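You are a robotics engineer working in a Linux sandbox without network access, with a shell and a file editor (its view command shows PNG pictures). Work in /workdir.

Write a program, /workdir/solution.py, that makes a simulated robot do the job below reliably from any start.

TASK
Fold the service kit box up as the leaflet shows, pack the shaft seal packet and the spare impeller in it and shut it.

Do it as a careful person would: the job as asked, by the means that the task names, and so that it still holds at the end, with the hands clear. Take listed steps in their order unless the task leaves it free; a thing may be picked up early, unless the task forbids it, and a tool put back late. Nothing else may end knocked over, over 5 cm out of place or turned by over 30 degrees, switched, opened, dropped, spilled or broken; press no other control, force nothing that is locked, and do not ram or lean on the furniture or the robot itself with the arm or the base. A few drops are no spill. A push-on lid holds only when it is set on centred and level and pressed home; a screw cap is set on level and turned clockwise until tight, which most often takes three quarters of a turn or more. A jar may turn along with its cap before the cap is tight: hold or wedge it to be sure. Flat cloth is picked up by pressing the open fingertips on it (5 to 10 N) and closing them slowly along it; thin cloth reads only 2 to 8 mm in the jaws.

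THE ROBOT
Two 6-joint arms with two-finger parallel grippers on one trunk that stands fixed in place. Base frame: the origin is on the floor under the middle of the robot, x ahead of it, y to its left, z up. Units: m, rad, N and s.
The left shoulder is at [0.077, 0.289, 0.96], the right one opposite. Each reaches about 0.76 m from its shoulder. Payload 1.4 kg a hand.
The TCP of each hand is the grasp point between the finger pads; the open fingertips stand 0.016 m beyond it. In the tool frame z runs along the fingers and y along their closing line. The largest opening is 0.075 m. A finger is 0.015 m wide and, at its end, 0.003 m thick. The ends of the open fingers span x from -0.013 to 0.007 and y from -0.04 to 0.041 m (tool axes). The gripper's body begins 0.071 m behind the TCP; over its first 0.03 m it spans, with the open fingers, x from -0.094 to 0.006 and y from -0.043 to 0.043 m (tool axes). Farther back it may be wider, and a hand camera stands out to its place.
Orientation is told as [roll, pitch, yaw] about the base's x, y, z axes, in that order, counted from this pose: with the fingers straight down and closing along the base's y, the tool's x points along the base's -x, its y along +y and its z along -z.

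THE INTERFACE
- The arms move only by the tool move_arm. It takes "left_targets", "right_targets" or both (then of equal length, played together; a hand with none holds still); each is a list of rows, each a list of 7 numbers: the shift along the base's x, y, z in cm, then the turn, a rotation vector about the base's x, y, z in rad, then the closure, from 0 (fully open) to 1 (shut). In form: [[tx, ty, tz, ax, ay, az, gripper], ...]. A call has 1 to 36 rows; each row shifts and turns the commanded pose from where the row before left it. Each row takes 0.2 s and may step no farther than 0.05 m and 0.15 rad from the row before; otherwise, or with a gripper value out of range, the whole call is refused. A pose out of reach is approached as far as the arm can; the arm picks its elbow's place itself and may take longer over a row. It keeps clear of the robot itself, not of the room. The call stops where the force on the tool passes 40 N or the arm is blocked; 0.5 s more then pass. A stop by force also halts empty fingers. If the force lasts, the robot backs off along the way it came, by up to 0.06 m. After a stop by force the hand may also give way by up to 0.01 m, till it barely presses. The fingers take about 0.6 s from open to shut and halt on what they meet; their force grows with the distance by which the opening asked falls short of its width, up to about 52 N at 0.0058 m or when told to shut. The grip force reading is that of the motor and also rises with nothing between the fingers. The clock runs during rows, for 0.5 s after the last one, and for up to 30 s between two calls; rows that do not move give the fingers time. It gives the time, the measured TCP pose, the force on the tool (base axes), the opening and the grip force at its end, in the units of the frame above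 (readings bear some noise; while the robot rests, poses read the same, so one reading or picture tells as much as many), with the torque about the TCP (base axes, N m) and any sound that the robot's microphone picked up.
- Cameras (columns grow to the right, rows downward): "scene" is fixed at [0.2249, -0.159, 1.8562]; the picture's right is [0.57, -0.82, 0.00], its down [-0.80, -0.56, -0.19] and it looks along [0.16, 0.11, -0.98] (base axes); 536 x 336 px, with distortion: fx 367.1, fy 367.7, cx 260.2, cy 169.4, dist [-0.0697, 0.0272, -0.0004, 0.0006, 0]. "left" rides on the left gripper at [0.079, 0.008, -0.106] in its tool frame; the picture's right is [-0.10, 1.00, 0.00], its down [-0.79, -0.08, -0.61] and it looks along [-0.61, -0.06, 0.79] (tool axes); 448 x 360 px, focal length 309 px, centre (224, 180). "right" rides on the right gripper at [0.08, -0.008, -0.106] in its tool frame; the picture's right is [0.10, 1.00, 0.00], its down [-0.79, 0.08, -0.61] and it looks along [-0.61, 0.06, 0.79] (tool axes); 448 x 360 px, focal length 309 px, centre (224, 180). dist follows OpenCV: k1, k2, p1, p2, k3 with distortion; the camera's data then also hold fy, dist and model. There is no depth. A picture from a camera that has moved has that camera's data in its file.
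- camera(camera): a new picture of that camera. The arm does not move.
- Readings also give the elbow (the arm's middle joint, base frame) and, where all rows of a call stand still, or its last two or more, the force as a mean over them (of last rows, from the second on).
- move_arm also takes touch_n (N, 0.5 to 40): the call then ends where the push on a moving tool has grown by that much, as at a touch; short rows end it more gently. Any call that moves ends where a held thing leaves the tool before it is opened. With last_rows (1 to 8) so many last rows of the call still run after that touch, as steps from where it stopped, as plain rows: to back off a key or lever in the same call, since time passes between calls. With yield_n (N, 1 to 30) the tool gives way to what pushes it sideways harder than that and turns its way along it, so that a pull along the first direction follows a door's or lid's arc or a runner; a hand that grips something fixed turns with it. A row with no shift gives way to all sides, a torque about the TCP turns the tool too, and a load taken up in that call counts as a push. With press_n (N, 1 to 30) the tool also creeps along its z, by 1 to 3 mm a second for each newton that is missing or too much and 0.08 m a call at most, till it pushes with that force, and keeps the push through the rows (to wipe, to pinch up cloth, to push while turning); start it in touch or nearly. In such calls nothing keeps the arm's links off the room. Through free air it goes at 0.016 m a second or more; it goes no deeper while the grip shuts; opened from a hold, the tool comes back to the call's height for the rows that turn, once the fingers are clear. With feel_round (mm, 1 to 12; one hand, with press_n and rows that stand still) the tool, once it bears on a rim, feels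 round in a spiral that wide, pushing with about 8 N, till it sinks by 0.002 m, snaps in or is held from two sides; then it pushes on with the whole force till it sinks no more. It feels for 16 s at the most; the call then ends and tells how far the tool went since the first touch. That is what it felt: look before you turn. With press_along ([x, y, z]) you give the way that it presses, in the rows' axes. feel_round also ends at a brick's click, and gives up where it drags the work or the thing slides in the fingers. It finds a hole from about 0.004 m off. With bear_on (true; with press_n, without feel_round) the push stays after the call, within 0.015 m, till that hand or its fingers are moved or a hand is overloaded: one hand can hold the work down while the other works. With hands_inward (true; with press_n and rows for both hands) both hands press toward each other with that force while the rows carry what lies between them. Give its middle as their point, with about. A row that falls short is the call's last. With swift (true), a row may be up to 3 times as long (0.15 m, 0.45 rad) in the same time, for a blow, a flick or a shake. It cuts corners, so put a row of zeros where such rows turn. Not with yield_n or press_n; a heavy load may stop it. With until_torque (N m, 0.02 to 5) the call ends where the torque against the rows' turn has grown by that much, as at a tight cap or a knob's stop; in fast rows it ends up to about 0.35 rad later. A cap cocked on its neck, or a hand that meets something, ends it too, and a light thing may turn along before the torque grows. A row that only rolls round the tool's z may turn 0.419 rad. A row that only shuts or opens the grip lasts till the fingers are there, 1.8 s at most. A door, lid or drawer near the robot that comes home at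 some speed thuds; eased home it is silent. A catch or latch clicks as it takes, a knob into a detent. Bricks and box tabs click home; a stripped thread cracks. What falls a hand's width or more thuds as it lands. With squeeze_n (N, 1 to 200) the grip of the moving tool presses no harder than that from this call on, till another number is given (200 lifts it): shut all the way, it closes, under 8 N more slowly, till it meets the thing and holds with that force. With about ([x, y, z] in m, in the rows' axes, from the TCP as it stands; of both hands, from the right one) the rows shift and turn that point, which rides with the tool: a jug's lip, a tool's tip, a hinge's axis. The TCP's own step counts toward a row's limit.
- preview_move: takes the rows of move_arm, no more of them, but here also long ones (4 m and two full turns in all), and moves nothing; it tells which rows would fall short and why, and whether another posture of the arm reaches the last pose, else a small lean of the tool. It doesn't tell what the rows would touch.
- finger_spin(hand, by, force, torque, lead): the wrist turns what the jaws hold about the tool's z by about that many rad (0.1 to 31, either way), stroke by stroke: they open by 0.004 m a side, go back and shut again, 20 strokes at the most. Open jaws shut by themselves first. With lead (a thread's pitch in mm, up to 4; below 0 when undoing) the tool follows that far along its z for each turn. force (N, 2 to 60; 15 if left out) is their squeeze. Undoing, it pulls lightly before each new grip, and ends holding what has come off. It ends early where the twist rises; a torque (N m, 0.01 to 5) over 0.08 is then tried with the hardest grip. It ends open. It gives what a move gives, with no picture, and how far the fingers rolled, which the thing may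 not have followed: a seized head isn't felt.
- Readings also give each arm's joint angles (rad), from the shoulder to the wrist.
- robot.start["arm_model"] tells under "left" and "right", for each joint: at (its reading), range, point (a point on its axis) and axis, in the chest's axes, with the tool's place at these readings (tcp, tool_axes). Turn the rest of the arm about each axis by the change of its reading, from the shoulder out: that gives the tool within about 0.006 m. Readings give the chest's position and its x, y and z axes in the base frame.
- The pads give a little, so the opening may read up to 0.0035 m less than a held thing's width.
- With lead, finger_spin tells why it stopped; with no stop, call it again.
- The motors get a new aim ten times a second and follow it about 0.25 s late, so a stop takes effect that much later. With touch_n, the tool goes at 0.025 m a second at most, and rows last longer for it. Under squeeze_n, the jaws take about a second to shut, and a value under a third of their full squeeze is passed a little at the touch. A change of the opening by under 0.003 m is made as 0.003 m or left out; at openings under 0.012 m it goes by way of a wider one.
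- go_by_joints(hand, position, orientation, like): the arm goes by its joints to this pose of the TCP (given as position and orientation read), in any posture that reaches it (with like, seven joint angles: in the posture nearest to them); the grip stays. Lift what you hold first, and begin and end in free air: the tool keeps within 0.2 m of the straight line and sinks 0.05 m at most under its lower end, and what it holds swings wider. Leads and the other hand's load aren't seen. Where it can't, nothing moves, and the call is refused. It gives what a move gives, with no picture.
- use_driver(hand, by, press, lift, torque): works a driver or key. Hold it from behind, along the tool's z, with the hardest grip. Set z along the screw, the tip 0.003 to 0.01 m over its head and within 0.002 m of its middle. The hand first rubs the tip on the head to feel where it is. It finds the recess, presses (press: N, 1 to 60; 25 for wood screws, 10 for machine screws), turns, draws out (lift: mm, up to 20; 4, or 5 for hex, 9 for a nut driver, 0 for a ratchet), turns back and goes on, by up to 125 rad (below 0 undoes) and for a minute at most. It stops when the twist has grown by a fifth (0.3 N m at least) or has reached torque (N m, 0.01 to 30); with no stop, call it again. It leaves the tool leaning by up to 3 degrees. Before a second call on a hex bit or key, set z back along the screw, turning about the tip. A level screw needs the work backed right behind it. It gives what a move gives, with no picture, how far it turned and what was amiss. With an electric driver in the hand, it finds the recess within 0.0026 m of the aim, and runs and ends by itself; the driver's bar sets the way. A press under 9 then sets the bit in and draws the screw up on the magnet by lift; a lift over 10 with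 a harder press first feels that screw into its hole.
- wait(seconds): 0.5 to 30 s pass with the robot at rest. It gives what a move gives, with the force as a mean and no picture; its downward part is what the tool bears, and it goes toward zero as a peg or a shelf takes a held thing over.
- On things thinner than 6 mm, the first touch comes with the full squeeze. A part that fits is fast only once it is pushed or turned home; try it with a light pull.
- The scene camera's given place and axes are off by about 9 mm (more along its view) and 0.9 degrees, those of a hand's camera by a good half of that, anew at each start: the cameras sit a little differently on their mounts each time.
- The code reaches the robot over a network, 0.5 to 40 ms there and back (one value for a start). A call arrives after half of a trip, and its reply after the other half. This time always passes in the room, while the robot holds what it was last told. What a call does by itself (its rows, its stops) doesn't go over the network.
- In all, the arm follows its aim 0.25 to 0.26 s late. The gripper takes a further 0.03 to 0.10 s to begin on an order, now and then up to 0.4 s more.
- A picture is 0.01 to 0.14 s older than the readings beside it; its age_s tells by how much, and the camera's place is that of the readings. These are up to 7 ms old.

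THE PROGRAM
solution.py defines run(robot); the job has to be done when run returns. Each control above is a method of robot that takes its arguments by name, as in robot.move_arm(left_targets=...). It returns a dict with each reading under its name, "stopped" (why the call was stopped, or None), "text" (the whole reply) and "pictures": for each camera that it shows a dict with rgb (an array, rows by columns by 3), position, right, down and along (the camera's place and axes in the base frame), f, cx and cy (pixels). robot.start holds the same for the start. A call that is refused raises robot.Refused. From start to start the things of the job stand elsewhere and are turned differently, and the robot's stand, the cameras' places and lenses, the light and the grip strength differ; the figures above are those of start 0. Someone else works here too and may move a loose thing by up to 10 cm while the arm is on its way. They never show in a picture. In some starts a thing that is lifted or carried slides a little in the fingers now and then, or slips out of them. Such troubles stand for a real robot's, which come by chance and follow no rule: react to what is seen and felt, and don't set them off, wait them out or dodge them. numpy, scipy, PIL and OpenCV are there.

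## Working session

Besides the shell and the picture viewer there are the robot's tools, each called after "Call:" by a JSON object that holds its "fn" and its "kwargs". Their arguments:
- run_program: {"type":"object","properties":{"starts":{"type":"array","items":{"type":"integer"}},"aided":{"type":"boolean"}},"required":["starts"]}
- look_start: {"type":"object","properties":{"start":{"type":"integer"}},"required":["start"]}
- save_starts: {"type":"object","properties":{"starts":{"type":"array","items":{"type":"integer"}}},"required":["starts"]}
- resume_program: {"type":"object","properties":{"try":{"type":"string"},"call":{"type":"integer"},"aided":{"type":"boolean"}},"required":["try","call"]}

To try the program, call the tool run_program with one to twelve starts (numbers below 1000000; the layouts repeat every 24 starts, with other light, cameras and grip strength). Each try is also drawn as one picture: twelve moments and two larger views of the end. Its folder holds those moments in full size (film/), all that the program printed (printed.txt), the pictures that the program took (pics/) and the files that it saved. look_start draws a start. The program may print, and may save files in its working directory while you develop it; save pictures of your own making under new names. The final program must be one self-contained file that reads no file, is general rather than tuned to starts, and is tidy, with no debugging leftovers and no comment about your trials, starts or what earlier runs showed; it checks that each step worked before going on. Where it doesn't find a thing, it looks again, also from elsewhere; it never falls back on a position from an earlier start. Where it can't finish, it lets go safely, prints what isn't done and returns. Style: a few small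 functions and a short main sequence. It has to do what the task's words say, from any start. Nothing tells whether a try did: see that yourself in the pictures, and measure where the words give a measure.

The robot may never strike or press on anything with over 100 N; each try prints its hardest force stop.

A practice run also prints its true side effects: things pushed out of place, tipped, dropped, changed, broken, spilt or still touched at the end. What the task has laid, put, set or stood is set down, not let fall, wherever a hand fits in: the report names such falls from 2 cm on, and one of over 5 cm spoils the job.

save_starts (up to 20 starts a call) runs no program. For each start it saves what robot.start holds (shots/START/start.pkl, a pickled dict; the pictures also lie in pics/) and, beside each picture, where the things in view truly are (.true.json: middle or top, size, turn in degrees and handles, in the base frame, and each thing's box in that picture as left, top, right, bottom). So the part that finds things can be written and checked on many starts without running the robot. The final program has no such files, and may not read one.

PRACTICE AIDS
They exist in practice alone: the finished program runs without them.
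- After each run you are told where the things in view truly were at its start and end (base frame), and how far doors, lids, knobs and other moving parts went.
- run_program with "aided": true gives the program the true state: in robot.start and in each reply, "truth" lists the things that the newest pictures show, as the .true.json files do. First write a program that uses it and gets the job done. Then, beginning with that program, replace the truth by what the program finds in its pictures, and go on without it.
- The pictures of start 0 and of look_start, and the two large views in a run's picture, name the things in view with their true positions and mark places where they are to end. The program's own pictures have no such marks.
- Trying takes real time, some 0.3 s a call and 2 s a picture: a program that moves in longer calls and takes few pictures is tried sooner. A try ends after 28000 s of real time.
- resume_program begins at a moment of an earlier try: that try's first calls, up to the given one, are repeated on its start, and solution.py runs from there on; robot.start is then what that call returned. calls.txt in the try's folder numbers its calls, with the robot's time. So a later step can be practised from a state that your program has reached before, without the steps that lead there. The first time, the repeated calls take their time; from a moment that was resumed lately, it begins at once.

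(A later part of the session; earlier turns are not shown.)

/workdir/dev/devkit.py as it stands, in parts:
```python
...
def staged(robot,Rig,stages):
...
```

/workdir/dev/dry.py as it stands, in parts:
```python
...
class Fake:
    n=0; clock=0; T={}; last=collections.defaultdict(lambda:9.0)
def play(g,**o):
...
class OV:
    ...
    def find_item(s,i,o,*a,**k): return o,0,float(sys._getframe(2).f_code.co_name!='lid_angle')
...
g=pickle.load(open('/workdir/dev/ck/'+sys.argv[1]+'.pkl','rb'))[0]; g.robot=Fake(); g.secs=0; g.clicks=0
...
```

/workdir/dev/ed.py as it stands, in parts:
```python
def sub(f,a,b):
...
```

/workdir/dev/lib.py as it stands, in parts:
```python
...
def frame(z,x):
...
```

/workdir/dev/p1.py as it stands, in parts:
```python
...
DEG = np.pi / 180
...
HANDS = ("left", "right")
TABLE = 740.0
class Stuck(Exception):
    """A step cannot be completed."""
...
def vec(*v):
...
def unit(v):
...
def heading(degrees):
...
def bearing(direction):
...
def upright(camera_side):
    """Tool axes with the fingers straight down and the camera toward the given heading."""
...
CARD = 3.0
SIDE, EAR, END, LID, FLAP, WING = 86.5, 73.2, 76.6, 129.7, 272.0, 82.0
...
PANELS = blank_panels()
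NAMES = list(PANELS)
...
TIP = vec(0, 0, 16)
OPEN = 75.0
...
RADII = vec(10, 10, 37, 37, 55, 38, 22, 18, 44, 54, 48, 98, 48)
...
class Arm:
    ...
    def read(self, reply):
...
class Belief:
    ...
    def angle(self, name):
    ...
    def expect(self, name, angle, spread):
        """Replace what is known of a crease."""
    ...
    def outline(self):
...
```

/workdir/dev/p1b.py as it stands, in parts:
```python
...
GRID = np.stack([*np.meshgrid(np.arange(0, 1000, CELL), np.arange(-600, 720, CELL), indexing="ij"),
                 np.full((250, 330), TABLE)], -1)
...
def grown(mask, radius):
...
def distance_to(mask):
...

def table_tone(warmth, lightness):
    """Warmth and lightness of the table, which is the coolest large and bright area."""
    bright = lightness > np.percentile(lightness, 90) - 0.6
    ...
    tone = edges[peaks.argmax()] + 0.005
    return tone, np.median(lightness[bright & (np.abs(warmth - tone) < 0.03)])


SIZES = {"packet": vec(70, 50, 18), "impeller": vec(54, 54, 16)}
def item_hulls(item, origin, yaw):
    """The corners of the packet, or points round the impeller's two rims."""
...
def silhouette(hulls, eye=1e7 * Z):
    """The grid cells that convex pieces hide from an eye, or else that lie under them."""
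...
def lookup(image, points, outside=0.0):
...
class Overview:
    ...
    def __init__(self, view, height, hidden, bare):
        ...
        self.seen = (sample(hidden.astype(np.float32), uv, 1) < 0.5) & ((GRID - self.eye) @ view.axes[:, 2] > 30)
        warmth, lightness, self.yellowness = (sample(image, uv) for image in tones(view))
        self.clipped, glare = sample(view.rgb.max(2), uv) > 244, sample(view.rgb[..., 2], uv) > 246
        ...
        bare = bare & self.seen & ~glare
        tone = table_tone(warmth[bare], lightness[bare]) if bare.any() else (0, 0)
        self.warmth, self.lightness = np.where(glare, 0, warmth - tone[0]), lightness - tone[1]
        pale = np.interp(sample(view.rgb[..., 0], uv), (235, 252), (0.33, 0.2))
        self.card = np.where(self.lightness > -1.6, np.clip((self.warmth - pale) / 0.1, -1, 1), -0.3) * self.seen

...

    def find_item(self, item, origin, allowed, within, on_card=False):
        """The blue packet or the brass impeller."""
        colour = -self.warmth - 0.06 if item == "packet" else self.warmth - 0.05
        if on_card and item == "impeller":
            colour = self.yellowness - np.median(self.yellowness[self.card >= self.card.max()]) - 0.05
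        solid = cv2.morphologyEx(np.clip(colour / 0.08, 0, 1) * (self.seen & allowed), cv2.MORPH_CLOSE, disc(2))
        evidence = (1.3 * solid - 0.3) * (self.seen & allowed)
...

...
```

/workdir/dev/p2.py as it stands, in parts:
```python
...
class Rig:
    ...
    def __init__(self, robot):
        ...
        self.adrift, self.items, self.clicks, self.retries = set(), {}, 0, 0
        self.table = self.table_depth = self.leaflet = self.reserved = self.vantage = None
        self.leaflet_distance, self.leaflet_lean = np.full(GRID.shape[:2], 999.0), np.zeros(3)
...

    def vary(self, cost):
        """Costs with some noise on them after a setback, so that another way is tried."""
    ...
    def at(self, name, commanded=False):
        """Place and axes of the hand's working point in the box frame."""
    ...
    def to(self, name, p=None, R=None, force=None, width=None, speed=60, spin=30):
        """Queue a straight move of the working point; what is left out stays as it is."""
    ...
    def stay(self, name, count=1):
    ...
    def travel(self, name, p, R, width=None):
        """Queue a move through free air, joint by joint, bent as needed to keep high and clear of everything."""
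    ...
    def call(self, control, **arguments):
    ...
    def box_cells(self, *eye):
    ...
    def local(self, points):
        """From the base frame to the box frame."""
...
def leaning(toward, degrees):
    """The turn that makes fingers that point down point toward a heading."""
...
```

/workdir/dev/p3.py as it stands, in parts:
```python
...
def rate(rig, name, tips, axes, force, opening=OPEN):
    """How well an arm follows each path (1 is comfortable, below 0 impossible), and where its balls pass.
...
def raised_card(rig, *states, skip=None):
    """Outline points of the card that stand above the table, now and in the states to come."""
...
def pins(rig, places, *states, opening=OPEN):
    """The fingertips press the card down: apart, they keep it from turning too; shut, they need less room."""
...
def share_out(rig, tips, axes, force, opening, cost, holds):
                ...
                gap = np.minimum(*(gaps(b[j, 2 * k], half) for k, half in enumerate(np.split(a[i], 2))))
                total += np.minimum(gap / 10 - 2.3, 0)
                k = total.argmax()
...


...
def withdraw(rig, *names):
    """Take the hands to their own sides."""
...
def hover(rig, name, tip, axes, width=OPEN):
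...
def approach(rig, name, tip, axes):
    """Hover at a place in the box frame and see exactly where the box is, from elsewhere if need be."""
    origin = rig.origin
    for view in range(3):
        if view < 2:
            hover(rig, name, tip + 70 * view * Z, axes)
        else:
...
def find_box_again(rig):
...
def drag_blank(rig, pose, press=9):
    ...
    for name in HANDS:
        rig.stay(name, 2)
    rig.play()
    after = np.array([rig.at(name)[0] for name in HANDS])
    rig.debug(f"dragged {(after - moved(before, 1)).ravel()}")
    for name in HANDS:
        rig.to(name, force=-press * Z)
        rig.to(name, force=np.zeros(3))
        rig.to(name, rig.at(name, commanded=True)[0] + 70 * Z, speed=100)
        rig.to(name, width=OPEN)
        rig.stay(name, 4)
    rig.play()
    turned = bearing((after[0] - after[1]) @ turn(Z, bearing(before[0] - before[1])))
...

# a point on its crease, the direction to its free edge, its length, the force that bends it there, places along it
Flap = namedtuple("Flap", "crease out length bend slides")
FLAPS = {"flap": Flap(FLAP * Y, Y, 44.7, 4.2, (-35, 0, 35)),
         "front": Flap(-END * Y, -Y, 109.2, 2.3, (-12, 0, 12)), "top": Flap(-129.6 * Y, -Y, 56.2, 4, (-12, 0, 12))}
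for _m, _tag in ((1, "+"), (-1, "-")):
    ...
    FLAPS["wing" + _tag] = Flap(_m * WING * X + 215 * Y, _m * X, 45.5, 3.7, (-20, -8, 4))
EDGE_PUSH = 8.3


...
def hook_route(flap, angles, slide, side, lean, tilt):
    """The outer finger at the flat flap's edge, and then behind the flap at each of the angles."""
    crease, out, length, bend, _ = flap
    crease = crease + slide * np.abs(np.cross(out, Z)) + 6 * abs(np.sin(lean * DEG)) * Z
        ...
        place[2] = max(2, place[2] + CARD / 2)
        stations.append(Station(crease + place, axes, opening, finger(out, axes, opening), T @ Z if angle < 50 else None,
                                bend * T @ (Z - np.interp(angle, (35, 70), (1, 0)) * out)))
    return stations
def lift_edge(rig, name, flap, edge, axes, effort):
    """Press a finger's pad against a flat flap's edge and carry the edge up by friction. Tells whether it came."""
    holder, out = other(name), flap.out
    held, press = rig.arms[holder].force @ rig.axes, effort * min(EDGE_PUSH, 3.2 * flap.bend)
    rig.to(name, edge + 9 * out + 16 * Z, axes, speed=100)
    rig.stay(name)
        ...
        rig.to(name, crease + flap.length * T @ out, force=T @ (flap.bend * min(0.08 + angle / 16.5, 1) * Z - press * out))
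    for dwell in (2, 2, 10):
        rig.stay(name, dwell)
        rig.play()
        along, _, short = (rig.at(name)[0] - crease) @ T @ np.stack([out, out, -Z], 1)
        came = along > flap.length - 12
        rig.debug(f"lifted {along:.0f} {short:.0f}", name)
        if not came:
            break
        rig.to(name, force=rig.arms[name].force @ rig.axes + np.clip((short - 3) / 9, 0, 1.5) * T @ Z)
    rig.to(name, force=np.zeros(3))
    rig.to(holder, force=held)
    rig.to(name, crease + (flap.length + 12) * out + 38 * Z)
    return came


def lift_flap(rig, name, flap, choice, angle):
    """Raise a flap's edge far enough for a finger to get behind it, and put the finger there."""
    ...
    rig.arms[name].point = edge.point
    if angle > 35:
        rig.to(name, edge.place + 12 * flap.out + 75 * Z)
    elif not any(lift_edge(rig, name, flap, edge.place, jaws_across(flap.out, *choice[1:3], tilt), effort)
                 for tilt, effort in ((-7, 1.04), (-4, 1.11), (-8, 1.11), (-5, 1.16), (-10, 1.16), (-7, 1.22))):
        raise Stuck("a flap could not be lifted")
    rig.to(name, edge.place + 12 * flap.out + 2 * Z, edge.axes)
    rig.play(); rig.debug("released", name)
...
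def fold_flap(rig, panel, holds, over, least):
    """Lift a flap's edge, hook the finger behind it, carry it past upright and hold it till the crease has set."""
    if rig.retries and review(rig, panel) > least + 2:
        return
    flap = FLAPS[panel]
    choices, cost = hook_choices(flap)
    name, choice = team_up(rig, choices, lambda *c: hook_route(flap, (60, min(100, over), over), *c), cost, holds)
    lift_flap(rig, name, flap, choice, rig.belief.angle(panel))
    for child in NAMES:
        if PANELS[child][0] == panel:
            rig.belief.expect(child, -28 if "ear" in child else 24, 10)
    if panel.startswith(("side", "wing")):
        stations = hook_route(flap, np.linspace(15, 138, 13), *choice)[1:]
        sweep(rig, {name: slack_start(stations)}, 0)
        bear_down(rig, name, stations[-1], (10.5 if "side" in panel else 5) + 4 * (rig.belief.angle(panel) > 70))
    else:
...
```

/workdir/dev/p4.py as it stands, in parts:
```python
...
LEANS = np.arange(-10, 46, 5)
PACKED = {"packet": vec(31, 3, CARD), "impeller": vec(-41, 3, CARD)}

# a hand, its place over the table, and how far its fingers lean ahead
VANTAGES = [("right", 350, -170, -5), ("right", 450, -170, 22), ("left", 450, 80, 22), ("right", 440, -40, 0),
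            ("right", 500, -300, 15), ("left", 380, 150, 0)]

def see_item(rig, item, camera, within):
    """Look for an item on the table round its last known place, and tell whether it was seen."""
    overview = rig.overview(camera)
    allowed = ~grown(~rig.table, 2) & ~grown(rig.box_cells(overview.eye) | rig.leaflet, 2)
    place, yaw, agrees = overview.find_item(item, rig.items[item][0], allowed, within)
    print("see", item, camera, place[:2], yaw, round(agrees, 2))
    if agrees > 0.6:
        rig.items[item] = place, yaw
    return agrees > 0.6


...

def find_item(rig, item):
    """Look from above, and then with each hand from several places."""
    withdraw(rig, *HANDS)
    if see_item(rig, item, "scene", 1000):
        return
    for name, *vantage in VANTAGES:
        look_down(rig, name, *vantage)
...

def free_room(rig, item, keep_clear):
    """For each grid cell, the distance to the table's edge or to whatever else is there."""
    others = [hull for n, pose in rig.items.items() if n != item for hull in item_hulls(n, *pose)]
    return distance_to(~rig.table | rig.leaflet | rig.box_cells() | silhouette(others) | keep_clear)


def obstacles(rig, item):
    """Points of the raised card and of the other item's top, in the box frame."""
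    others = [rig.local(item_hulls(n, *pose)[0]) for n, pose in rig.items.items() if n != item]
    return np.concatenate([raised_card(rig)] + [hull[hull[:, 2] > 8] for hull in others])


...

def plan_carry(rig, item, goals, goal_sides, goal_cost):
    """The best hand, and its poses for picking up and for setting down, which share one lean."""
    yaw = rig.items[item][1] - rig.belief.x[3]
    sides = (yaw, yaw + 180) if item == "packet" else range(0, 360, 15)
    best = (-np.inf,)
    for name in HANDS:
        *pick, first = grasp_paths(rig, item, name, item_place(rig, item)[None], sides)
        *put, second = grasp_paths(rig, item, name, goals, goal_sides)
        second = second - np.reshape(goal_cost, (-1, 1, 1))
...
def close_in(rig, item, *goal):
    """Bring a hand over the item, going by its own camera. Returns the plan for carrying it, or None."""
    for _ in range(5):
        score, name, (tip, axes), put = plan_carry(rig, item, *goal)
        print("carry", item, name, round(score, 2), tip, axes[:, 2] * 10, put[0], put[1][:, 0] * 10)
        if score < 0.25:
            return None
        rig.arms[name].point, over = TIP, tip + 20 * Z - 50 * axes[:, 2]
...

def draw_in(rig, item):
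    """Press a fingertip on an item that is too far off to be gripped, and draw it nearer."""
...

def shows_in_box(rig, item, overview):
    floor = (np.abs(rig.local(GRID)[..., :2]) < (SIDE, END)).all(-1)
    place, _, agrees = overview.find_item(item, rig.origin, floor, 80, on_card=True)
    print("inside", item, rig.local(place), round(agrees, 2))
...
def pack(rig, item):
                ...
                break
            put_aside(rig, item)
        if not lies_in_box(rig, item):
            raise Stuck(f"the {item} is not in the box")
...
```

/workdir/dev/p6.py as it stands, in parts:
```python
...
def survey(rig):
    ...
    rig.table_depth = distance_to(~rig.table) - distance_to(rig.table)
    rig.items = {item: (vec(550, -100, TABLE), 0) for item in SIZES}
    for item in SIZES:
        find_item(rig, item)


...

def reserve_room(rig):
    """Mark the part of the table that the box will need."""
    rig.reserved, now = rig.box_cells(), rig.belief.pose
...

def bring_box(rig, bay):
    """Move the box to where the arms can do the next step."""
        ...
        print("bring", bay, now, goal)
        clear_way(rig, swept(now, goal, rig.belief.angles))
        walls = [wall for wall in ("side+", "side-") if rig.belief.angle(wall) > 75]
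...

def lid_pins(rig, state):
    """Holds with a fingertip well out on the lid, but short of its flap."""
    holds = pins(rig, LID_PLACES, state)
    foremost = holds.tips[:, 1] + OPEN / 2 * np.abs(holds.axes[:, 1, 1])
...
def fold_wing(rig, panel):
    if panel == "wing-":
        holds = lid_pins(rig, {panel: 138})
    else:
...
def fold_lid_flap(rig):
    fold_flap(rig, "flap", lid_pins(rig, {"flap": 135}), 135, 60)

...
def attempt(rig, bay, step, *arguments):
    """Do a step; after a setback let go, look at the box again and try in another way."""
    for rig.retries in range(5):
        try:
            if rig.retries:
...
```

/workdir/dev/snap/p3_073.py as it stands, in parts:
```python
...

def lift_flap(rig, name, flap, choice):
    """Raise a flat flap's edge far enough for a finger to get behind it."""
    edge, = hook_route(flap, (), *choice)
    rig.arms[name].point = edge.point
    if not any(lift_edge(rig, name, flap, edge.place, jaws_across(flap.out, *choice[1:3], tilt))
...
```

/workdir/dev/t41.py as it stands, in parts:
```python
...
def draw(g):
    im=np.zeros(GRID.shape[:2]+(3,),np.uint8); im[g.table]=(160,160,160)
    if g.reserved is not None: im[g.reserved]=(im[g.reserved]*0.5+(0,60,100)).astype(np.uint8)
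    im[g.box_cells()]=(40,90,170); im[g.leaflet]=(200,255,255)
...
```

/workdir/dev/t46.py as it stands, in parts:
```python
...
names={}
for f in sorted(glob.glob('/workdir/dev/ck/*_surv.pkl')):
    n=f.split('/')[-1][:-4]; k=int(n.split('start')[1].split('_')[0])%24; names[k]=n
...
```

```bash
cd /workdir/dev; cp p3.py p3_119.py; cp p4.py p4_119.py; cp p6.py p6_119.py; cp p1b.py p1b_119.py; cat ed.py; cat > e120.py <<'EOF'
from ed import sub
# ---- lifting
sub('p3','''# a point on its crease, the direction to its free edge, its length, the force that bends it there, places along it
Flap = namedtuple("Flap", "crease out length bend slides")
FLAPS = {"flap": Flap(FLAP * Y, Y, 44.7, 4.2, (-35, 0, 35)),
         "front": Flap(-END * Y, -Y, 109.2, 2.3, (-12, 0, 12)), "top": Flap(-129.6 * Y, -Y, 56.2, 4, (-12, 0, 12))}''',
'''# a point on its crease, the direction to its free edge, its length, the force that bends it there, places along it,
# and the angle at which it rests
Flap = namedtuple("Flap", "crease out length bend slides rest", defaults=[0])
FLAPS = {"flap": Flap(FLAP * Y, Y, 44.7, 4.2, (-35, 0, 35)), "front": Flap(-END * Y, -Y, 109.2, 2.3, (-12, 0, 12))}''')
sub('p3','crease, out, length, bend, _ = flap','crease, out, length, bend, _, rest = flap')
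sub('p3','''        stations.append(Station(crease + place, axes, opening, finger(out, axes, opening), T @ Z if angle < 50 else None,
                                bend * T @ (Z - np.interp(angle, (35, 70), (1, 0)) * out)))''',
'''        push = bend * np.clip((angle - rest) / (0.575 * rest + 10), 0, 1)
        stations.append(Station(crease + place, axes, opening, finger(out, axes, opening), T @ Z if angle < 50 else None,
                                push * T @ (Z - np.interp(angle, (35, 70), (1, 0)) * out)))''')
sub('p3','''carry the edge up by friction. Tells whether it came."""''','''carry the edge up by friction.

    Returns how far from the crease the finger ends: one that has slipped over the edge is much nearer.
    """''')
sub('p3','''    for dwell in (2, 2, 10):
        rig.stay(name, dwell)
        rig.play()
        along, _, short = (rig.at(name)[0] - crease) @ T @ np.stack([out, out, -Z], 1)
        came = along > flap.length - 12
        rig.debug(f"lifted {along:.0f} {short:.0f}", name)
        if not came:
            break
        rig.to(name, force=rig.arms[name].force @ rig.axes + np.clip((short - 3) / 9, 0, 1.5) * T @ Z)
''','''    rig.stay(name, 2)
    rig.play()
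    along, short = (rig.at(name)[0] - crease) @ T @ np.stack([out, -Z], 1)
    rig.debug(f"lifted {along:.0f} {short:.0f}", name)
    if along > CARRIED * flap.length:
        if short > 10:
            rig.to(name, force=rig.arms[name].force @ rig.axes + min((short - 5) / 9, 1.3) * T @ Z)
            rig.play()
        rig.call("wait", seconds=2.5)
        rig.debug("dwelt", name)
''')
sub('p3','''    rig.to(name, crease + (flap.length + 12) * out + 38 * Z)
    return came''','''    rig.to(name, crease + (flap.length + 12) * out + 38 * Z)
    return along''')
sub('p3','EDGE_PUSH = 8.3\n','EDGE_PUSH, CARRIED = 8.3, 0.72\n')
sub('p3','''def lift_flap(rig, name, flap, choice, angle):''','''def lift_flap(rig, name, flap, choice):''')
sub('p3','''    if angle > 35:
        rig.to(name, edge.place + 12 * flap.out + 75 * Z)
    elif not any(lift_edge(rig, name, flap, edge.place, jaws_across(flap.out, *choice[1:3], tilt), effort)
                 for tilt, effort in ((-7, 1.04), (-4, 1.11), (-8, 1.11), (-5, 1.16), (-10, 1.16), (-7, 1.22))):
        raise Stuck("a flap could not be lifted")
''','''    if flap.rest > 8:
        rig.to(name, edge.place + 12 * flap.out + 75 * Z)
    else:
        for tilt, effort in ((-7, 1.04), (-4, 1.11), (-8, 1.11), (-5, 1.16), (-10, 1.16), (-7, 1.22)):
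            along = lift_edge(rig, name, flap, edge.place, jaws_across(flap.out, *choice[1:3], tilt), effort)
            if along > min(CARRIED * flap.length, flap.length - 26):
                break
        if along <= CARRIED * flap.length:
            raise Stuck("a flap could not be lifted")
''')
sub('p3','''    if rig.retries and review(rig, panel) > least + 2:
        return
    flap = FLAPS[panel]
''','''    children = [child for child in NAMES if PANELS[child][0] == panel]
    if rig.retries:
        for child in children:
            rig.belief.expect(child, rig.belief.angle(child), 18)
        if review(rig, panel) > least + 2:
            return
    flap = FLAPS[panel]._replace(rest=max(rig.belief.angle(panel), 0))
''')
sub('p3','''    lift_flap(rig, name, flap, choice, rig.belief.angle(panel))
    for child in NAMES:
        if PANELS[child][0] == panel:
            rig.belief.expect(child, -28 if "ear" in child else 24, 10)
''','''    lift_flap(rig, name, flap, choice)
    for child in children:
        rig.belief.expect(child, -28 if "ear" in child else 24, 10)
''')
sub('p3','(rig.belief.angle(panel) > 70))','(flap.rest > 70))')
sub('p3','''    origin = rig.origin
    for view in range(3):
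        if view < 2:
            hover(rig, name, tip + 70 * view * Z, axes)''','''    origin, inward = rig.origin, (rig.local(rig.arms[name].shoulder) - tip) * [1, 1, 0]
    for view in range(3):
        if view < 2:
            hover(rig, name, tip + view * (70 * Z + max(1 - 440 / np.linalg.norm(inward), 0) * inward), axes)''')
sub('p3','total += np.minimum(gap / 10 - 2.3, 0)','total += np.interp(gap, (-100, 23, 40), (-12.6, -0.3, 0))')
# ---- items
sub('p1b','''def table_tone(warmth, lightness):
    """Warmth and lightness of the table, which is the coolest large and bright area."""''','''def table_tones(warmth, lightness, yellowness):
    """The tones of the table, which is the coolest large and bright area."""''')
sub('p1b','''    return tone, np.median(lightness[bright & (np.abs(warmth - tone) < 0.03)])''','''    plain = bright & (np.abs(warmth - tone) < 0.03)
    return (tone, np.median(lightness[plain]), np.median(yellowness[plain])) if plain.any() else (0, 0, 0)''')
sub('p1b','warmth, lightness, self.yellowness = (','warmth, lightness, yellowness = (')
sub('p1b','''        tone = table_tone(warmth[bare], lightness[bare]) if bare.any() else (0, 0)
        self.warmth, self.lightness = np.where(glare, 0, warmth - tone[0]), lightness - tone[1]
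''','''        tone = table_tones(warmth[bare], lightness[bare], yellowness[bare]) if bare.any() else (0, 0, 0)
        self.warmth = np.where(glare, 0, warmth - tone[0])
        self.lightness, self.yellowness = lightness - tone[1], yellowness - tone[2]
''')
sub('p1b','''    def find_item(self, item, origin, allowed, within, on_card=False):
        """The blue packet or the brass impeller."""
        colour = -self.warmth - 0.06 if item == "packet" else self.warmth - 0.05
        if on_card and item == "impeller":
            colour = self.yellowness - np.median(self.yellowness[self.card >= self.card.max()]) - 0.05
''','''    def find_item(self, item, origin, allowed, within, far=False):
        """The blue packet or the brass impeller; from afar, brass can't be told from card."""
        colour = -self.warmth - 0.06 if item == "packet" else self.warmth - 0.05 if far else self.yellowness - 0.1
''')
sub('p4','''    """Look for an item on the table round its last known place, and tell whether it was seen."""
    overview = rig.overview(camera)
    allowed = ~grown(~rig.table, 2) & ~grown(rig.box_cells(overview.eye) | rig.leaflet, 2)
    place, yaw, agrees = overview.find_item(item, rig.items[item][0], allowed, within)
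    print("see", item, camera, place[:2], yaw, round(agrees, 2))
    if agrees > 0.6:
        rig.items[item] = place, yaw
    return agrees > 0.6
''','''    """Look for an item round its last known place, and tell whether it was seen.

    The scene camera is the less exact, so it overrules that place only if the item has clearly moved.
    """
    overview, far, known = rig.overview(camera), camera == "scene", rig.items[item][0]
    allowed = ~grown(~rig.table | rig.leaflet | far & rig.box_cells(overview.eye), 2) & (GRID[..., 0] < 860)
    place, yaw, agrees = overview.find_item(item, known, allowed, within, far)
    print("see", item, camera, place[:2], yaw, round(agrees, 2))
    seen = agrees > (0.65 if far else 0.45)
    if seen and np.linalg.norm((place - known)[:2]) >= 22 * far:
        rig.items[item] = place, yaw
    return seen
''')
sub('p4','''def find_item(rig, item):
    """Look from above, and then with each hand from several places."""
    withdraw(rig, *HANDS)
    if see_item(rig, item, "scene", 1000):
        return
''','''def find_item(rig, item, from_above=True):
    """Look from above, and then with each hand from several places."""
    withdraw(rig, *HANDS)
    if from_above and see_item(rig, item, "scene", 1000):
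        return
''')
sub('p4','''def free_room(rig, item, keep_clear):
    """For each grid cell, the distance to the table's edge or to whatever else is there."""
    others = [hull for n, pose in rig.items.items() if n != item for hull in item_hulls(n, *pose)]
    return distance_to(~rig.table | rig.leaflet | rig.box_cells() | silhouette(others) | keep_clear)


def obstacles(rig, item):
    """Points of the raised card and of the other item's top, in the box frame."""
    others = [rig.local(item_hulls(n, *pose)[0]) for n, pose in rig.items.items() if n != item]
    return np.concatenate([raised_card(rig)] + [hull[hull[:, 2] > 8] for hull in others])
''','''def other_cells(rig, item):
    """The cells that the other item covers."""
    return silhouette([hull for n, pose in rig.items.items() if n != item for hull in item_hulls(n, *pose)])


def obstacles(rig, item):
    """Points of the raised card and of the other item's top, in the box frame."""
    return np.r_[raised_card(rig), rig.local(GRID[other_cells(rig, item)][::2]) * [1, 1, 0] + 16 * Z]
''')
sub('p4','''def plan_carry(rig, item, goals, goal_sides, goal_cost):
    """The best hand, and its poses for picking up and for setting down, which share one lean."""
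    yaw = rig.items[item][1] - rig.belief.x[3]
    sides = (yaw, yaw + 180) if item == "packet" else range(0, 360, 15)
    best = (-np.inf,)
    for name in HANDS:
        *pick, first = grasp_paths(rig, item, name, item_place(rig, item)[None], sides)
''','''def pick_paths(rig, item, name):
    yaw = rig.items[item][1] - rig.belief.x[3]
    sides = (yaw, yaw + 180) if item == "packet" else range(0, 360, 15)
    return grasp_paths(rig, item, name, item_place(rig, item)[None], sides)


def can_pick(rig, item):
    return max(pick_paths(rig, item, name)[2].max() for name in HANDS) > 0.2


def plan_carry(rig, item, goals, goal_sides, goal_cost):
    """The best hand, and its poses for picking up and for setting down, which share one lean."""
    best = (-np.inf,)
    for name in HANDS:
        *pick, first = pick_paths(rig, item, name)
        first = rig.vary(first)
''')
sub('p4','''    for _ in range(5):
        score, name, (tip, axes), put = plan_carry(rig, item, *goal)''','''    misses = 0
    for _ in range(6):
        score, name, (tip, axes), put = plan_carry(rig, item, *goal)''')
sub('p4','''        if score < 0.25:
            return None''','''        if score < 0.1:
            return None''')
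sub('p4','''            find_item(rig, item)
    raise Stuck(f"the {item} could not be closed in on")''','''            find_item(rig, item, from_above=misses % 2 == 0)
            misses += 1
    raise Stuck(f"the {item} could not be closed in on")''')
import re
s=open('p4.py').read()
a=s.index('def draw_in'); b=s.index('def shows_in_box')
s=s[:a]+'''def plan_draw(rig, item):
    """The best hand, its tool axes, where its lower fingertip goes down from the item's middle, and the way to draw."""
    room = distance_to(~rig.table | rig.leaflet | rig.box_cells() | other_cells(rig, item))
    card, place, home = rig.belief.outline()[::3], rig.items[item][0], rig.arms["right"].shoulder
    best = (-np.inf,)
    for name, roll, lean, toward, far in product(HANDS, (90, -90), range(38, 69, 6), range(-60, 61, 15), range(50, 211, 40)):
        way, radial = bearing(place - home) + toward, bearing(place - rig.arms[name].shoulder)
        path = place - np.linspace(0.3, 1, 6)[:, None] * far * heading(way)
        axes = rig.axes.T @ leaning(radial, lean) @ upright(radial + roll)
        touch = HOOK[item] * heading(radial) @ rig.axes + SIZES[item] * Z
        tips = rig.local(np.array([place, path[-1]])) + touch + axes @ (TIP - finger(-Z, axes, OPEN))
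        score, balls = rate(rig, name, np.linspace(*tips, 4), np.array([axes] * 4), np.array([-5 * Z] * 4))
        gap = min((cdist(balls[:4].reshape(-1, 3), card).min(1) - np.tile(RADII, 4)).min() + 35, lookup(room, path).min())
        score -= lean / 100 + far / 1000 + HOOK[item] * ((way - radial) / 130) ** 2 + max(50 - gap, 0) / 5
        score -= max(np.linalg.norm((path[-1] - home)[:2]) - 515, 0) / 80
        if score > best[0]:
            best = score, name, axes, touch, -far * heading(way) @ rig.axes
    return best


def draw_in(rig, item):
    """Press a fingertip on an item that is too far off to be gripped, and draw it nearer."""
    score, name, axes, touch, shift = plan_draw(rig, item)
    print("draw", item, name, round(score, 2), shift, round(np.arccos(-axes[2, 2]) / DEG))
    if score < -2.5:
        return
    rig.arms[name].point = finger(-Z, axes, OPEN)
    rig.travel(name, item_place(rig, item) + 75 * Z + 0.2 * shift, axes, width=OPEN)
    rig.stay(name)
    rig.play()
    before = item_place(rig, item)
    if see_item(rig, item, name, 130) and np.linalg.norm(item_place(rig, item) - before) < 35:
        top = item_place(rig, item) + touch
        rig.to(name, top + 25 * Z)
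        rig.to(name, top, speed=30)
        rig.to(name, force=-5 * Z)
        rig.to(name, force=2 * unit(shift) - 5 * Z)
        rig.to(name, top + shift, speed=40)
        rig.to(name, force=-5 * Z)
        rig.play()
        rig.debug("drawn", name)
    withdraw(rig, name)
    find_item(rig, item)


def free_spots(rig, item, way, later):
    """The best places to leave an item: within easy reach, out of the way, and if possible of the way later on."""
    def short(cells, margin):
        return np.maximum(margin - distance_to(cells), 0)

    reach = np.linalg.norm((GRID - rig.arms["right"].shoulder)[..., :2], axis=2)
    crowded = (short(~rig.table, 48) + short(other_cells(rig, item), 72)
               + short(rig.leaflet | rig.box_cells() | way, RADIUS[item] + 30))
    cost = (np.interp(reach, (250, 350, 480, 595, 700), (2, 0, 0, 0.5, 8)) + crowded / 15
            + short(rig.leaflet | later, RADIUS[item] + 35) / 45 + np.linalg.norm(GRID - rig.items[item][0], axis=2) / 1500)
    return GRID[::4, ::4].reshape(-1, 3)[np.argsort(cost[::4, ::4], None)[:4]]


def put_aside(rig, item, way=False, later=False):
    """Take an item to a free spot. If it can't be gripped, move the one that crowds it, or else draw it nearer."""
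    withdraw(rig, *HANDS)
    for neighbour in set(rig.items) - {item}:
        see_item(rig, neighbour, "scene", 1000)
    apart = {n: np.linalg.norm((place - rig.items[item][0])[:2]) for n, (place, _) in rig.items.items()}
    movable = [n for n in sorted(apart, key=apart.get) if apart[n] < 88 and can_pick(rig, n)]
    if movable:
        spots = free_spots(rig, movable[0], way, later)
        if np.linalg.norm((spots[0] - rig.items[movable[0]][0])[:2]) > 18:
            carry(rig, movable[0], rig.local(spots) * [1, 1, 0], range(0, 360, 15), np.arange(len(spots)) / 10)
    else:
        draw_in(rig, item)
    withdraw(rig, *HANDS)
    find_box_again(rig)


'''+s[b:]
open('p4.py','w').write(s)
sub('p4','''"impeller": vec(-41, 3, CARD)}
''','''"impeller": vec(-41, 3, CARD)}
RADIUS = {"packet": 43, "impeller": 27}
# how far beyond its middle a fingertip goes down to draw an item: the impeller is too smooth unless its hub is hooked
HOOK = {"packet": 0, "impeller": 22}
''')
sub('p4','floor, 80, on_card=True)','floor, 80)')
sub('p4','''            put_aside(rig, item)
        if not lies''','''            put_aside(rig, item, silhouette(item_hulls(item, *rig.items[item])))
        if not lies''')
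# ---- the job
s=open('p6.py').read()
a=s.index('def reserve_room'); b=s.index('def bring_box')
s=s[:a]+'''def room_needed(rig, first):
    """The part of the table that the box will need from one bay on."""
    cells, now, bays = rig.box_cells(), rig.belief.pose, list(BAYS)
    for k in range(bays.index(first), len(bays)):
        angles = ROLLED * (k > bays.index("front"))
        before, now = now, best_pose(rig, bays[k], now, angles)
        cells |= swept(before, now, angles)
    return cells


def clear_way(rig, way, bay):
    """Put aside any item that lies in the way, unless it is in the box."""
    for item in rig.items:
        for _ in range(4):
            see_item(rig, item, "scene", 1000)
            gap = lookup(distance_to(way), rig.items[item][0][None])
            if gap > RADIUS[item] + 14 or np.linalg.norm(item_place(rig, item)) < 75:
                break
            put_aside(rig, item, way, room_needed(rig, bay))


'''+s[b:]
open('p6.py','w').write(s)
sub('p6','clear_way(rig, swept(now, goal, rig.belief.angles))','clear_way(rig, swept(now, goal, rig.belief.angles), bay)')
sub('p6','''    reserve_room(rig)
    clear_way(rig, rig.reserved)''','''    clear_way(rig, room_needed(rig, "sides"), "sides")''')
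sub('p6','(vec(550, -100, TABLE), 0)','(vec(900, 0, TABLE), 0)')
sub('p6','in range(5):\n        try','in range(7):\n        try')
sub('p6','''def lid_pins(rig, state):''','''def lid_pins(rig, places, state):''')
sub('p6','holds = pins(rig, LID_PLACES, state)','holds = pins(rig, places, state)')
sub('p6','lid_pins(rig, {panel: 138})','lid_pins(rig, LID_PLACES + 20 * X, {panel: 138})')
sub('p6','lid_pins(rig, {"flap": 135})','lid_pins(rig, LID_PLACES, {"flap": 135})')
sub('p2','self.leaflet = self.reserved = self.vantage','self.leaflet = self.vantage')
sub('t41','if g.reserved is not None: im[g.reserved]=(im[g.reserved]*0.5+(0,60,100)).astype(np.uint8)','R=room_needed(g,"sides"); im[R]=(im[R]*0.5+(0,60,100)).astype(np.uint8)')
EOF
python e120.py; cd ..; for s in 19 2 18 0; do python dev/dry.py 119_start${s}_flap wm 2>&1 | tail -4 & done; wait; nproc
```

```text
def sub(f,a,b):
    f='/workdir/dev/'+f+'.py'; s=open(f).read(); assert s.count(a)==1,(f,s.count(a),a); open(f,'w').write(s.replace(a,b))
  File "/workdir/dev/p2.py", line 145, in call
    except self.robot.Refused as refusal:
           ^^^^^^^^^^^^^^^^^^
AttributeError: 'Fake' object has no attribute 'Refused'
  File "/workdir/dev/p2.py", line 145, in call
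    except self.robot.Refused as refusal:
           ^^^^^^^^^^^^^^^^^^
AttributeError: 'Fake' object has no attribute 'Refused'
  File "/workdir/dev/p2.py", line 145, in call
    except self.robot.Refused as refusal:
           ^^^^^^^^^^^^^^^^^^
AttributeError: 'Fake' object has no attribute 'Refused'
  File "/workdir/dev/p2.py", line 145, in call
    except self.robot.Refused as refusal:
           ^^^^^^^^^^^^^^^^^^
AttributeError: 'Fake' object has no attribute 'Refused'
2
```

```bash
cd /workdir; sed -i 's/^    n=0; clock=0; T={}; last=/    Refused=KeyError; wait=lambda s,**k:{}\n    n=0; clock=0; T={}; last=/; s/^pr=print; p4.draw_in=.*/pr=print; p4.draw_in=lambda g,i:(lambda d:(pr("draw",i,d[1],round(d[0],2),d[4]),g.items.update({i:(g.items[i][0]+g.axes@d[4],g.items[i][1])})))(p4.plan_draw(g,i))/' dev/dry.py; for s in 19 2; do python dev/dry.py 119_start${s}_flap wm 2>&1 | tail -4 & done; wait;  for s in 18 0; do python dev/dry.py 119_start${s}_flap wm 2>&1 | tail -4 & done; wait; for s in 10 18; do python dev/dry.py 119_start${s}_surv room > /tmp/o$s 2>&1 & done; wait; cat /tmp/o10 /tmp/o18
```

```text
slide right 1.35 [-86.5   9.6  26.5] [ 63.2 -90.9   0. ] 8
right [ 1.   0.9 36.1] (-20, 0, -6, -28) hold [ 80. 220.   3.] [  0.   0. -10.] [-8.7  5.   0. ]
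  GAP 11
== wm 2.8 96
slide right 1.35 [-86.5   9.6  26.5] [ 53.6 -71.7   0. ] 5
right [ 1.   0.7 26.2] (-20, 0, -6, -28) hold [ 80.  220.    6.5] [ 1.5 -5.7 -8.1] [-2.1  7.8 -5.9]
  GAP 12
== wm 3.0 95
bring wing- [408.5  60.3  25.3] [484.5  -0.1  39.1]
slide left 1.47 [-86.5  48.   26.5] [ 43. -87.   0.] 14
right [ 1.   1.  35.2] (-20, 0, -6, -28) hold [ 80. 205.   3.] [  0.   0. -10.] [-8.7  5.   0. ]
== wm 2.7 94
slide left 1.4 [-86.5  28.8  26.5] [  64.2 -100.     0. ] 10
right [ 1.   1.  35.4] (-20, 0, -6, -28) hold [ 80. 205.   3.] [  0.   0. -10.] [-8.7  5.   0. ]
  GAP 14
== wm 2.7 96
draw packet left 0.22 [-157.8  -63.2    0. ]
carry packet right 1.05 [  58.7 -374.4    1.6] [ 1.5 -2.1 -9.7] [  65.  -478.4    1.6] [-9.3  2.5 -2.6]
carry packet right 1.05 [  58.7 -374.4    1.6] [ 1.5 -2.1 -9.7] [  65.  -478.4    1.6] [-9.3  2.5 -2.6]
carry impeller right 0.99 [   6.4 -308.8    3.4] [ 5.5  1.5 -8.2] [ 148.8 -407.2    3.4] [-8.2  0.  -5.7]
carry impeller right 0.99 [   6.4 -308.8    3.4] [ 5.5  1.5 -8.2] [ 148.8 -407.2    3.4] [-8.2  0.  -5.7]
== room 3.3 37
carry packet right -4.87 [ 195.  -170.1    4.2] [ 6.6 -2.5 -7.1] [  31.3 -565.9    4.2] [-6.1  3.5 -7.1]
carry packet right -4.87 [ 195.  -170.1    4.2] [ 6.6 -2.5 -7.1] [  31.3 -565.9    4.2] [-6.1  3.5 -7.1]
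carry packet right -4.87 [ 195.  -170.1    4.2] [ 6.6 -2.5 -7.1] [  31.3 -565.9    4.2] [-6.1  3.5 -7.1]
carry packet right -4.87 [ 195.  -170.1    4.2] [ 6.6 -2.5 -7.1] [  31.3 -565.9    4.2] [-6.1  3.5 -7.1]
== room 2.1 0
```

```bash
cd /workdir/dev; python - <<'EOF'
from ed import sub
sub('p4','''def can_pick(rig, item):
    return max(pick_paths(rig, item, name)[2].max() for name in HANDS) > 0.2


''','')
sub('p4','''apart[n] < 88 and can_pick(rig, n)]''','''apart[n] < 88 and pick_paths(rig, n, "right")[2].max() > 0.2]''')
sub('p4','''    """Take an item to a free spot. If it can't be gripped, move the one that crowds it, or else draw it nearer."""''','''    """Take an item to a free spot. If the right hand can't grip it, move the one that crowds it or draw it nearer."""''')
EOF
cd ..; cat > dev/t49.py <<'EOF'
import sys; sys.path.insert(0,'/workdir/dev')
import subprocess,glob
names={}
for f in sorted(glob.glob('/workdir/dev/ck/*_surv.pkl')):
    n=f.split('/')[-1][:-4]; k=int(n.split('start')[1].split('_')[0])%24; names[k]=n
from concurrent.futures import ThreadPoolExecutor
def go(k):
    o=subprocess.run(['python','dev/dry.py',names[k],'room'],capture_output=True,text=True); L=(o.stdout+o.stderr).strip().split('\n')
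    out=[]
    for l in L:
        w=l.split()
        s=' '.join(w[:4])+(' '+l[l.index('['):] if w[0]=='draw' else '') if w[0] in('carry','draw') else l
        if not out or out[-1]!=s: out.append(s)
    return f"{k}: "+' | '.join(out)
with ThreadPoolExecutor(2) as ex:
    for r in ex.map(go,sorted(names)): print(r[:330])
EOF
sed -i 's/^    t=time.time(); getattr(S,n+._.)(g); print(.==.,n,round(time.time()-t,1),round(g.secs)); g.secs=0/    t=time.time(); getattr(S,n+"_")(g); print("==",n,round(time.time()-t,1),round(g.secs),*[p[0][:2].round() for p in g.items.values()]); g.secs=0/' dev/dry.py; python dev/t49.py
```

```text
0: carry impeller right 1.11 | == room 1.2 19 [ 610. -229.] [ 611. -328.]
1: carry packet right 1.19 | carry impeller right 1.12 | == room 2.0 34 [ 529. -248.] [ 611. -328.]
2: carry packet right 1.04 | carry impeller right 1.19 | == room 1.9 34 [ 531. -264.] [ 417. -264.]
3: carry packet right 1.14 | carry impeller right 0.26 | == room 2.1 37 [ 561. -232.] [ 614. -118.]
4: carry packet right 1.06 | == room 0.9 18 [ 561. -216.] [ 732. -179.]
5: carry impeller right 1.19 | == room 1.0 17 [711.  65.] [ 561. -216.]
6: draw packet left -1.31 [-85.9  27.    0. ] | draw packet left 0.3 [-106.   132.9    0. ] | carry packet right 1.0 | == room 4.7 19 [ 595. -200.] [663. -58.]
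7: carry packet right 1.09 | carry impeller right 1.19 | == room 1.6 36 [ 529. -248.] [ 417. -264.]
8: draw packet right -0.19 [ -79.6 -150.2    0. ] | carry impeller right 1.03 | == room 3.4 20 [ 598. -167.] [ 660. -264.]
9: carry packet right 1.01 | carry impeller right 1.03 | == room 1.3 37 [ 564. -215.] [ 628. -102.]
10: draw packet left 0.22 [-157.8  -63.2    0. ] | carry packet right 1.05 | carry impeller right 0.99 | == room 3.1 37 [ 578. -184.] [629. -86.]
11: draw packet right 0.38 [-86.8  23.7   0. ] | carry packet right 1.08 | == room 2.3 19 [ 529. -280.] [ 565. -187.]
12: carry packet right 0.94 | == room 0.9 18 [ 629. -134.] [ 574. -229.]
13: carry impeller right 1.19 | == room 1.1 16 [711. -32.] [ 529. -232.]
14: carry impeller right 1.19 | == room 1.2 17 [724.  -1.] [ 561. -200.]
15: draw packet right 0.42 [-50.   2.   0.] | carry packet right 1.03 | carry impeller right 1.19 | == room 3.2 36 [ 529. -248.] [ 417. -264.]
16: carry packet right 0.98 | == room 1.0 19 [ 533. -248.] [ 613. -170.]
17: carry packet right 1.14 | carry impeller right 1.07 | == room 1.7 35 [ 578. -232.] [ 611. -119.]
18: draw packet left 0.26 [-146. -151.    0.] | carry packet right 1.07 | == room 1.8 18 [ 595. -248.] [ 565. -152.]
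19: carry packet right 0.92 | carry impeller right 1.19 | == room 1.8 34 [ 532. -263.] [ 417. -264.]
20: carry packet right 1.0 | carry impeller right 1.2 | == room 2.2 37 [ 531. -280.] [ 417. -280.]
21: == room 0.3 0 [ 773. -187.] [ 635. -227.]
22: carry packet right 1.1 | == room 1.4 18 [ 594. -199.] [676.  -9.]
23: carry impeller right 1.19 | == room 1.6 17 [ 626. -144.] [ 417. -264.]
```

```bash
cd /workdir; cp solution.py dev/sol_full.py; cat > dev/sol_hook.py <<'EOF'
exec(open('/workdir/dev/sol_full.py').read())
import os,p4
K=int(os.getcwd().split('start')[-1])
p4.HOOK['impeller']={4:22,22:22,28:34,46:34,52:14,6:28}[K]
def hook(g):
    for k in range(2):
        a=trueitem(g,'impeller')[0]; draw_in(g,'impeller'); print('MOVED',p4.HOOK,a,trueitem(g,'impeller')[0]-a)
def run(robot): staged(robot,Rig,[surv,hook])
EOF
cp dev/sol_hook.py solution.py
```

```text
(no output)
```

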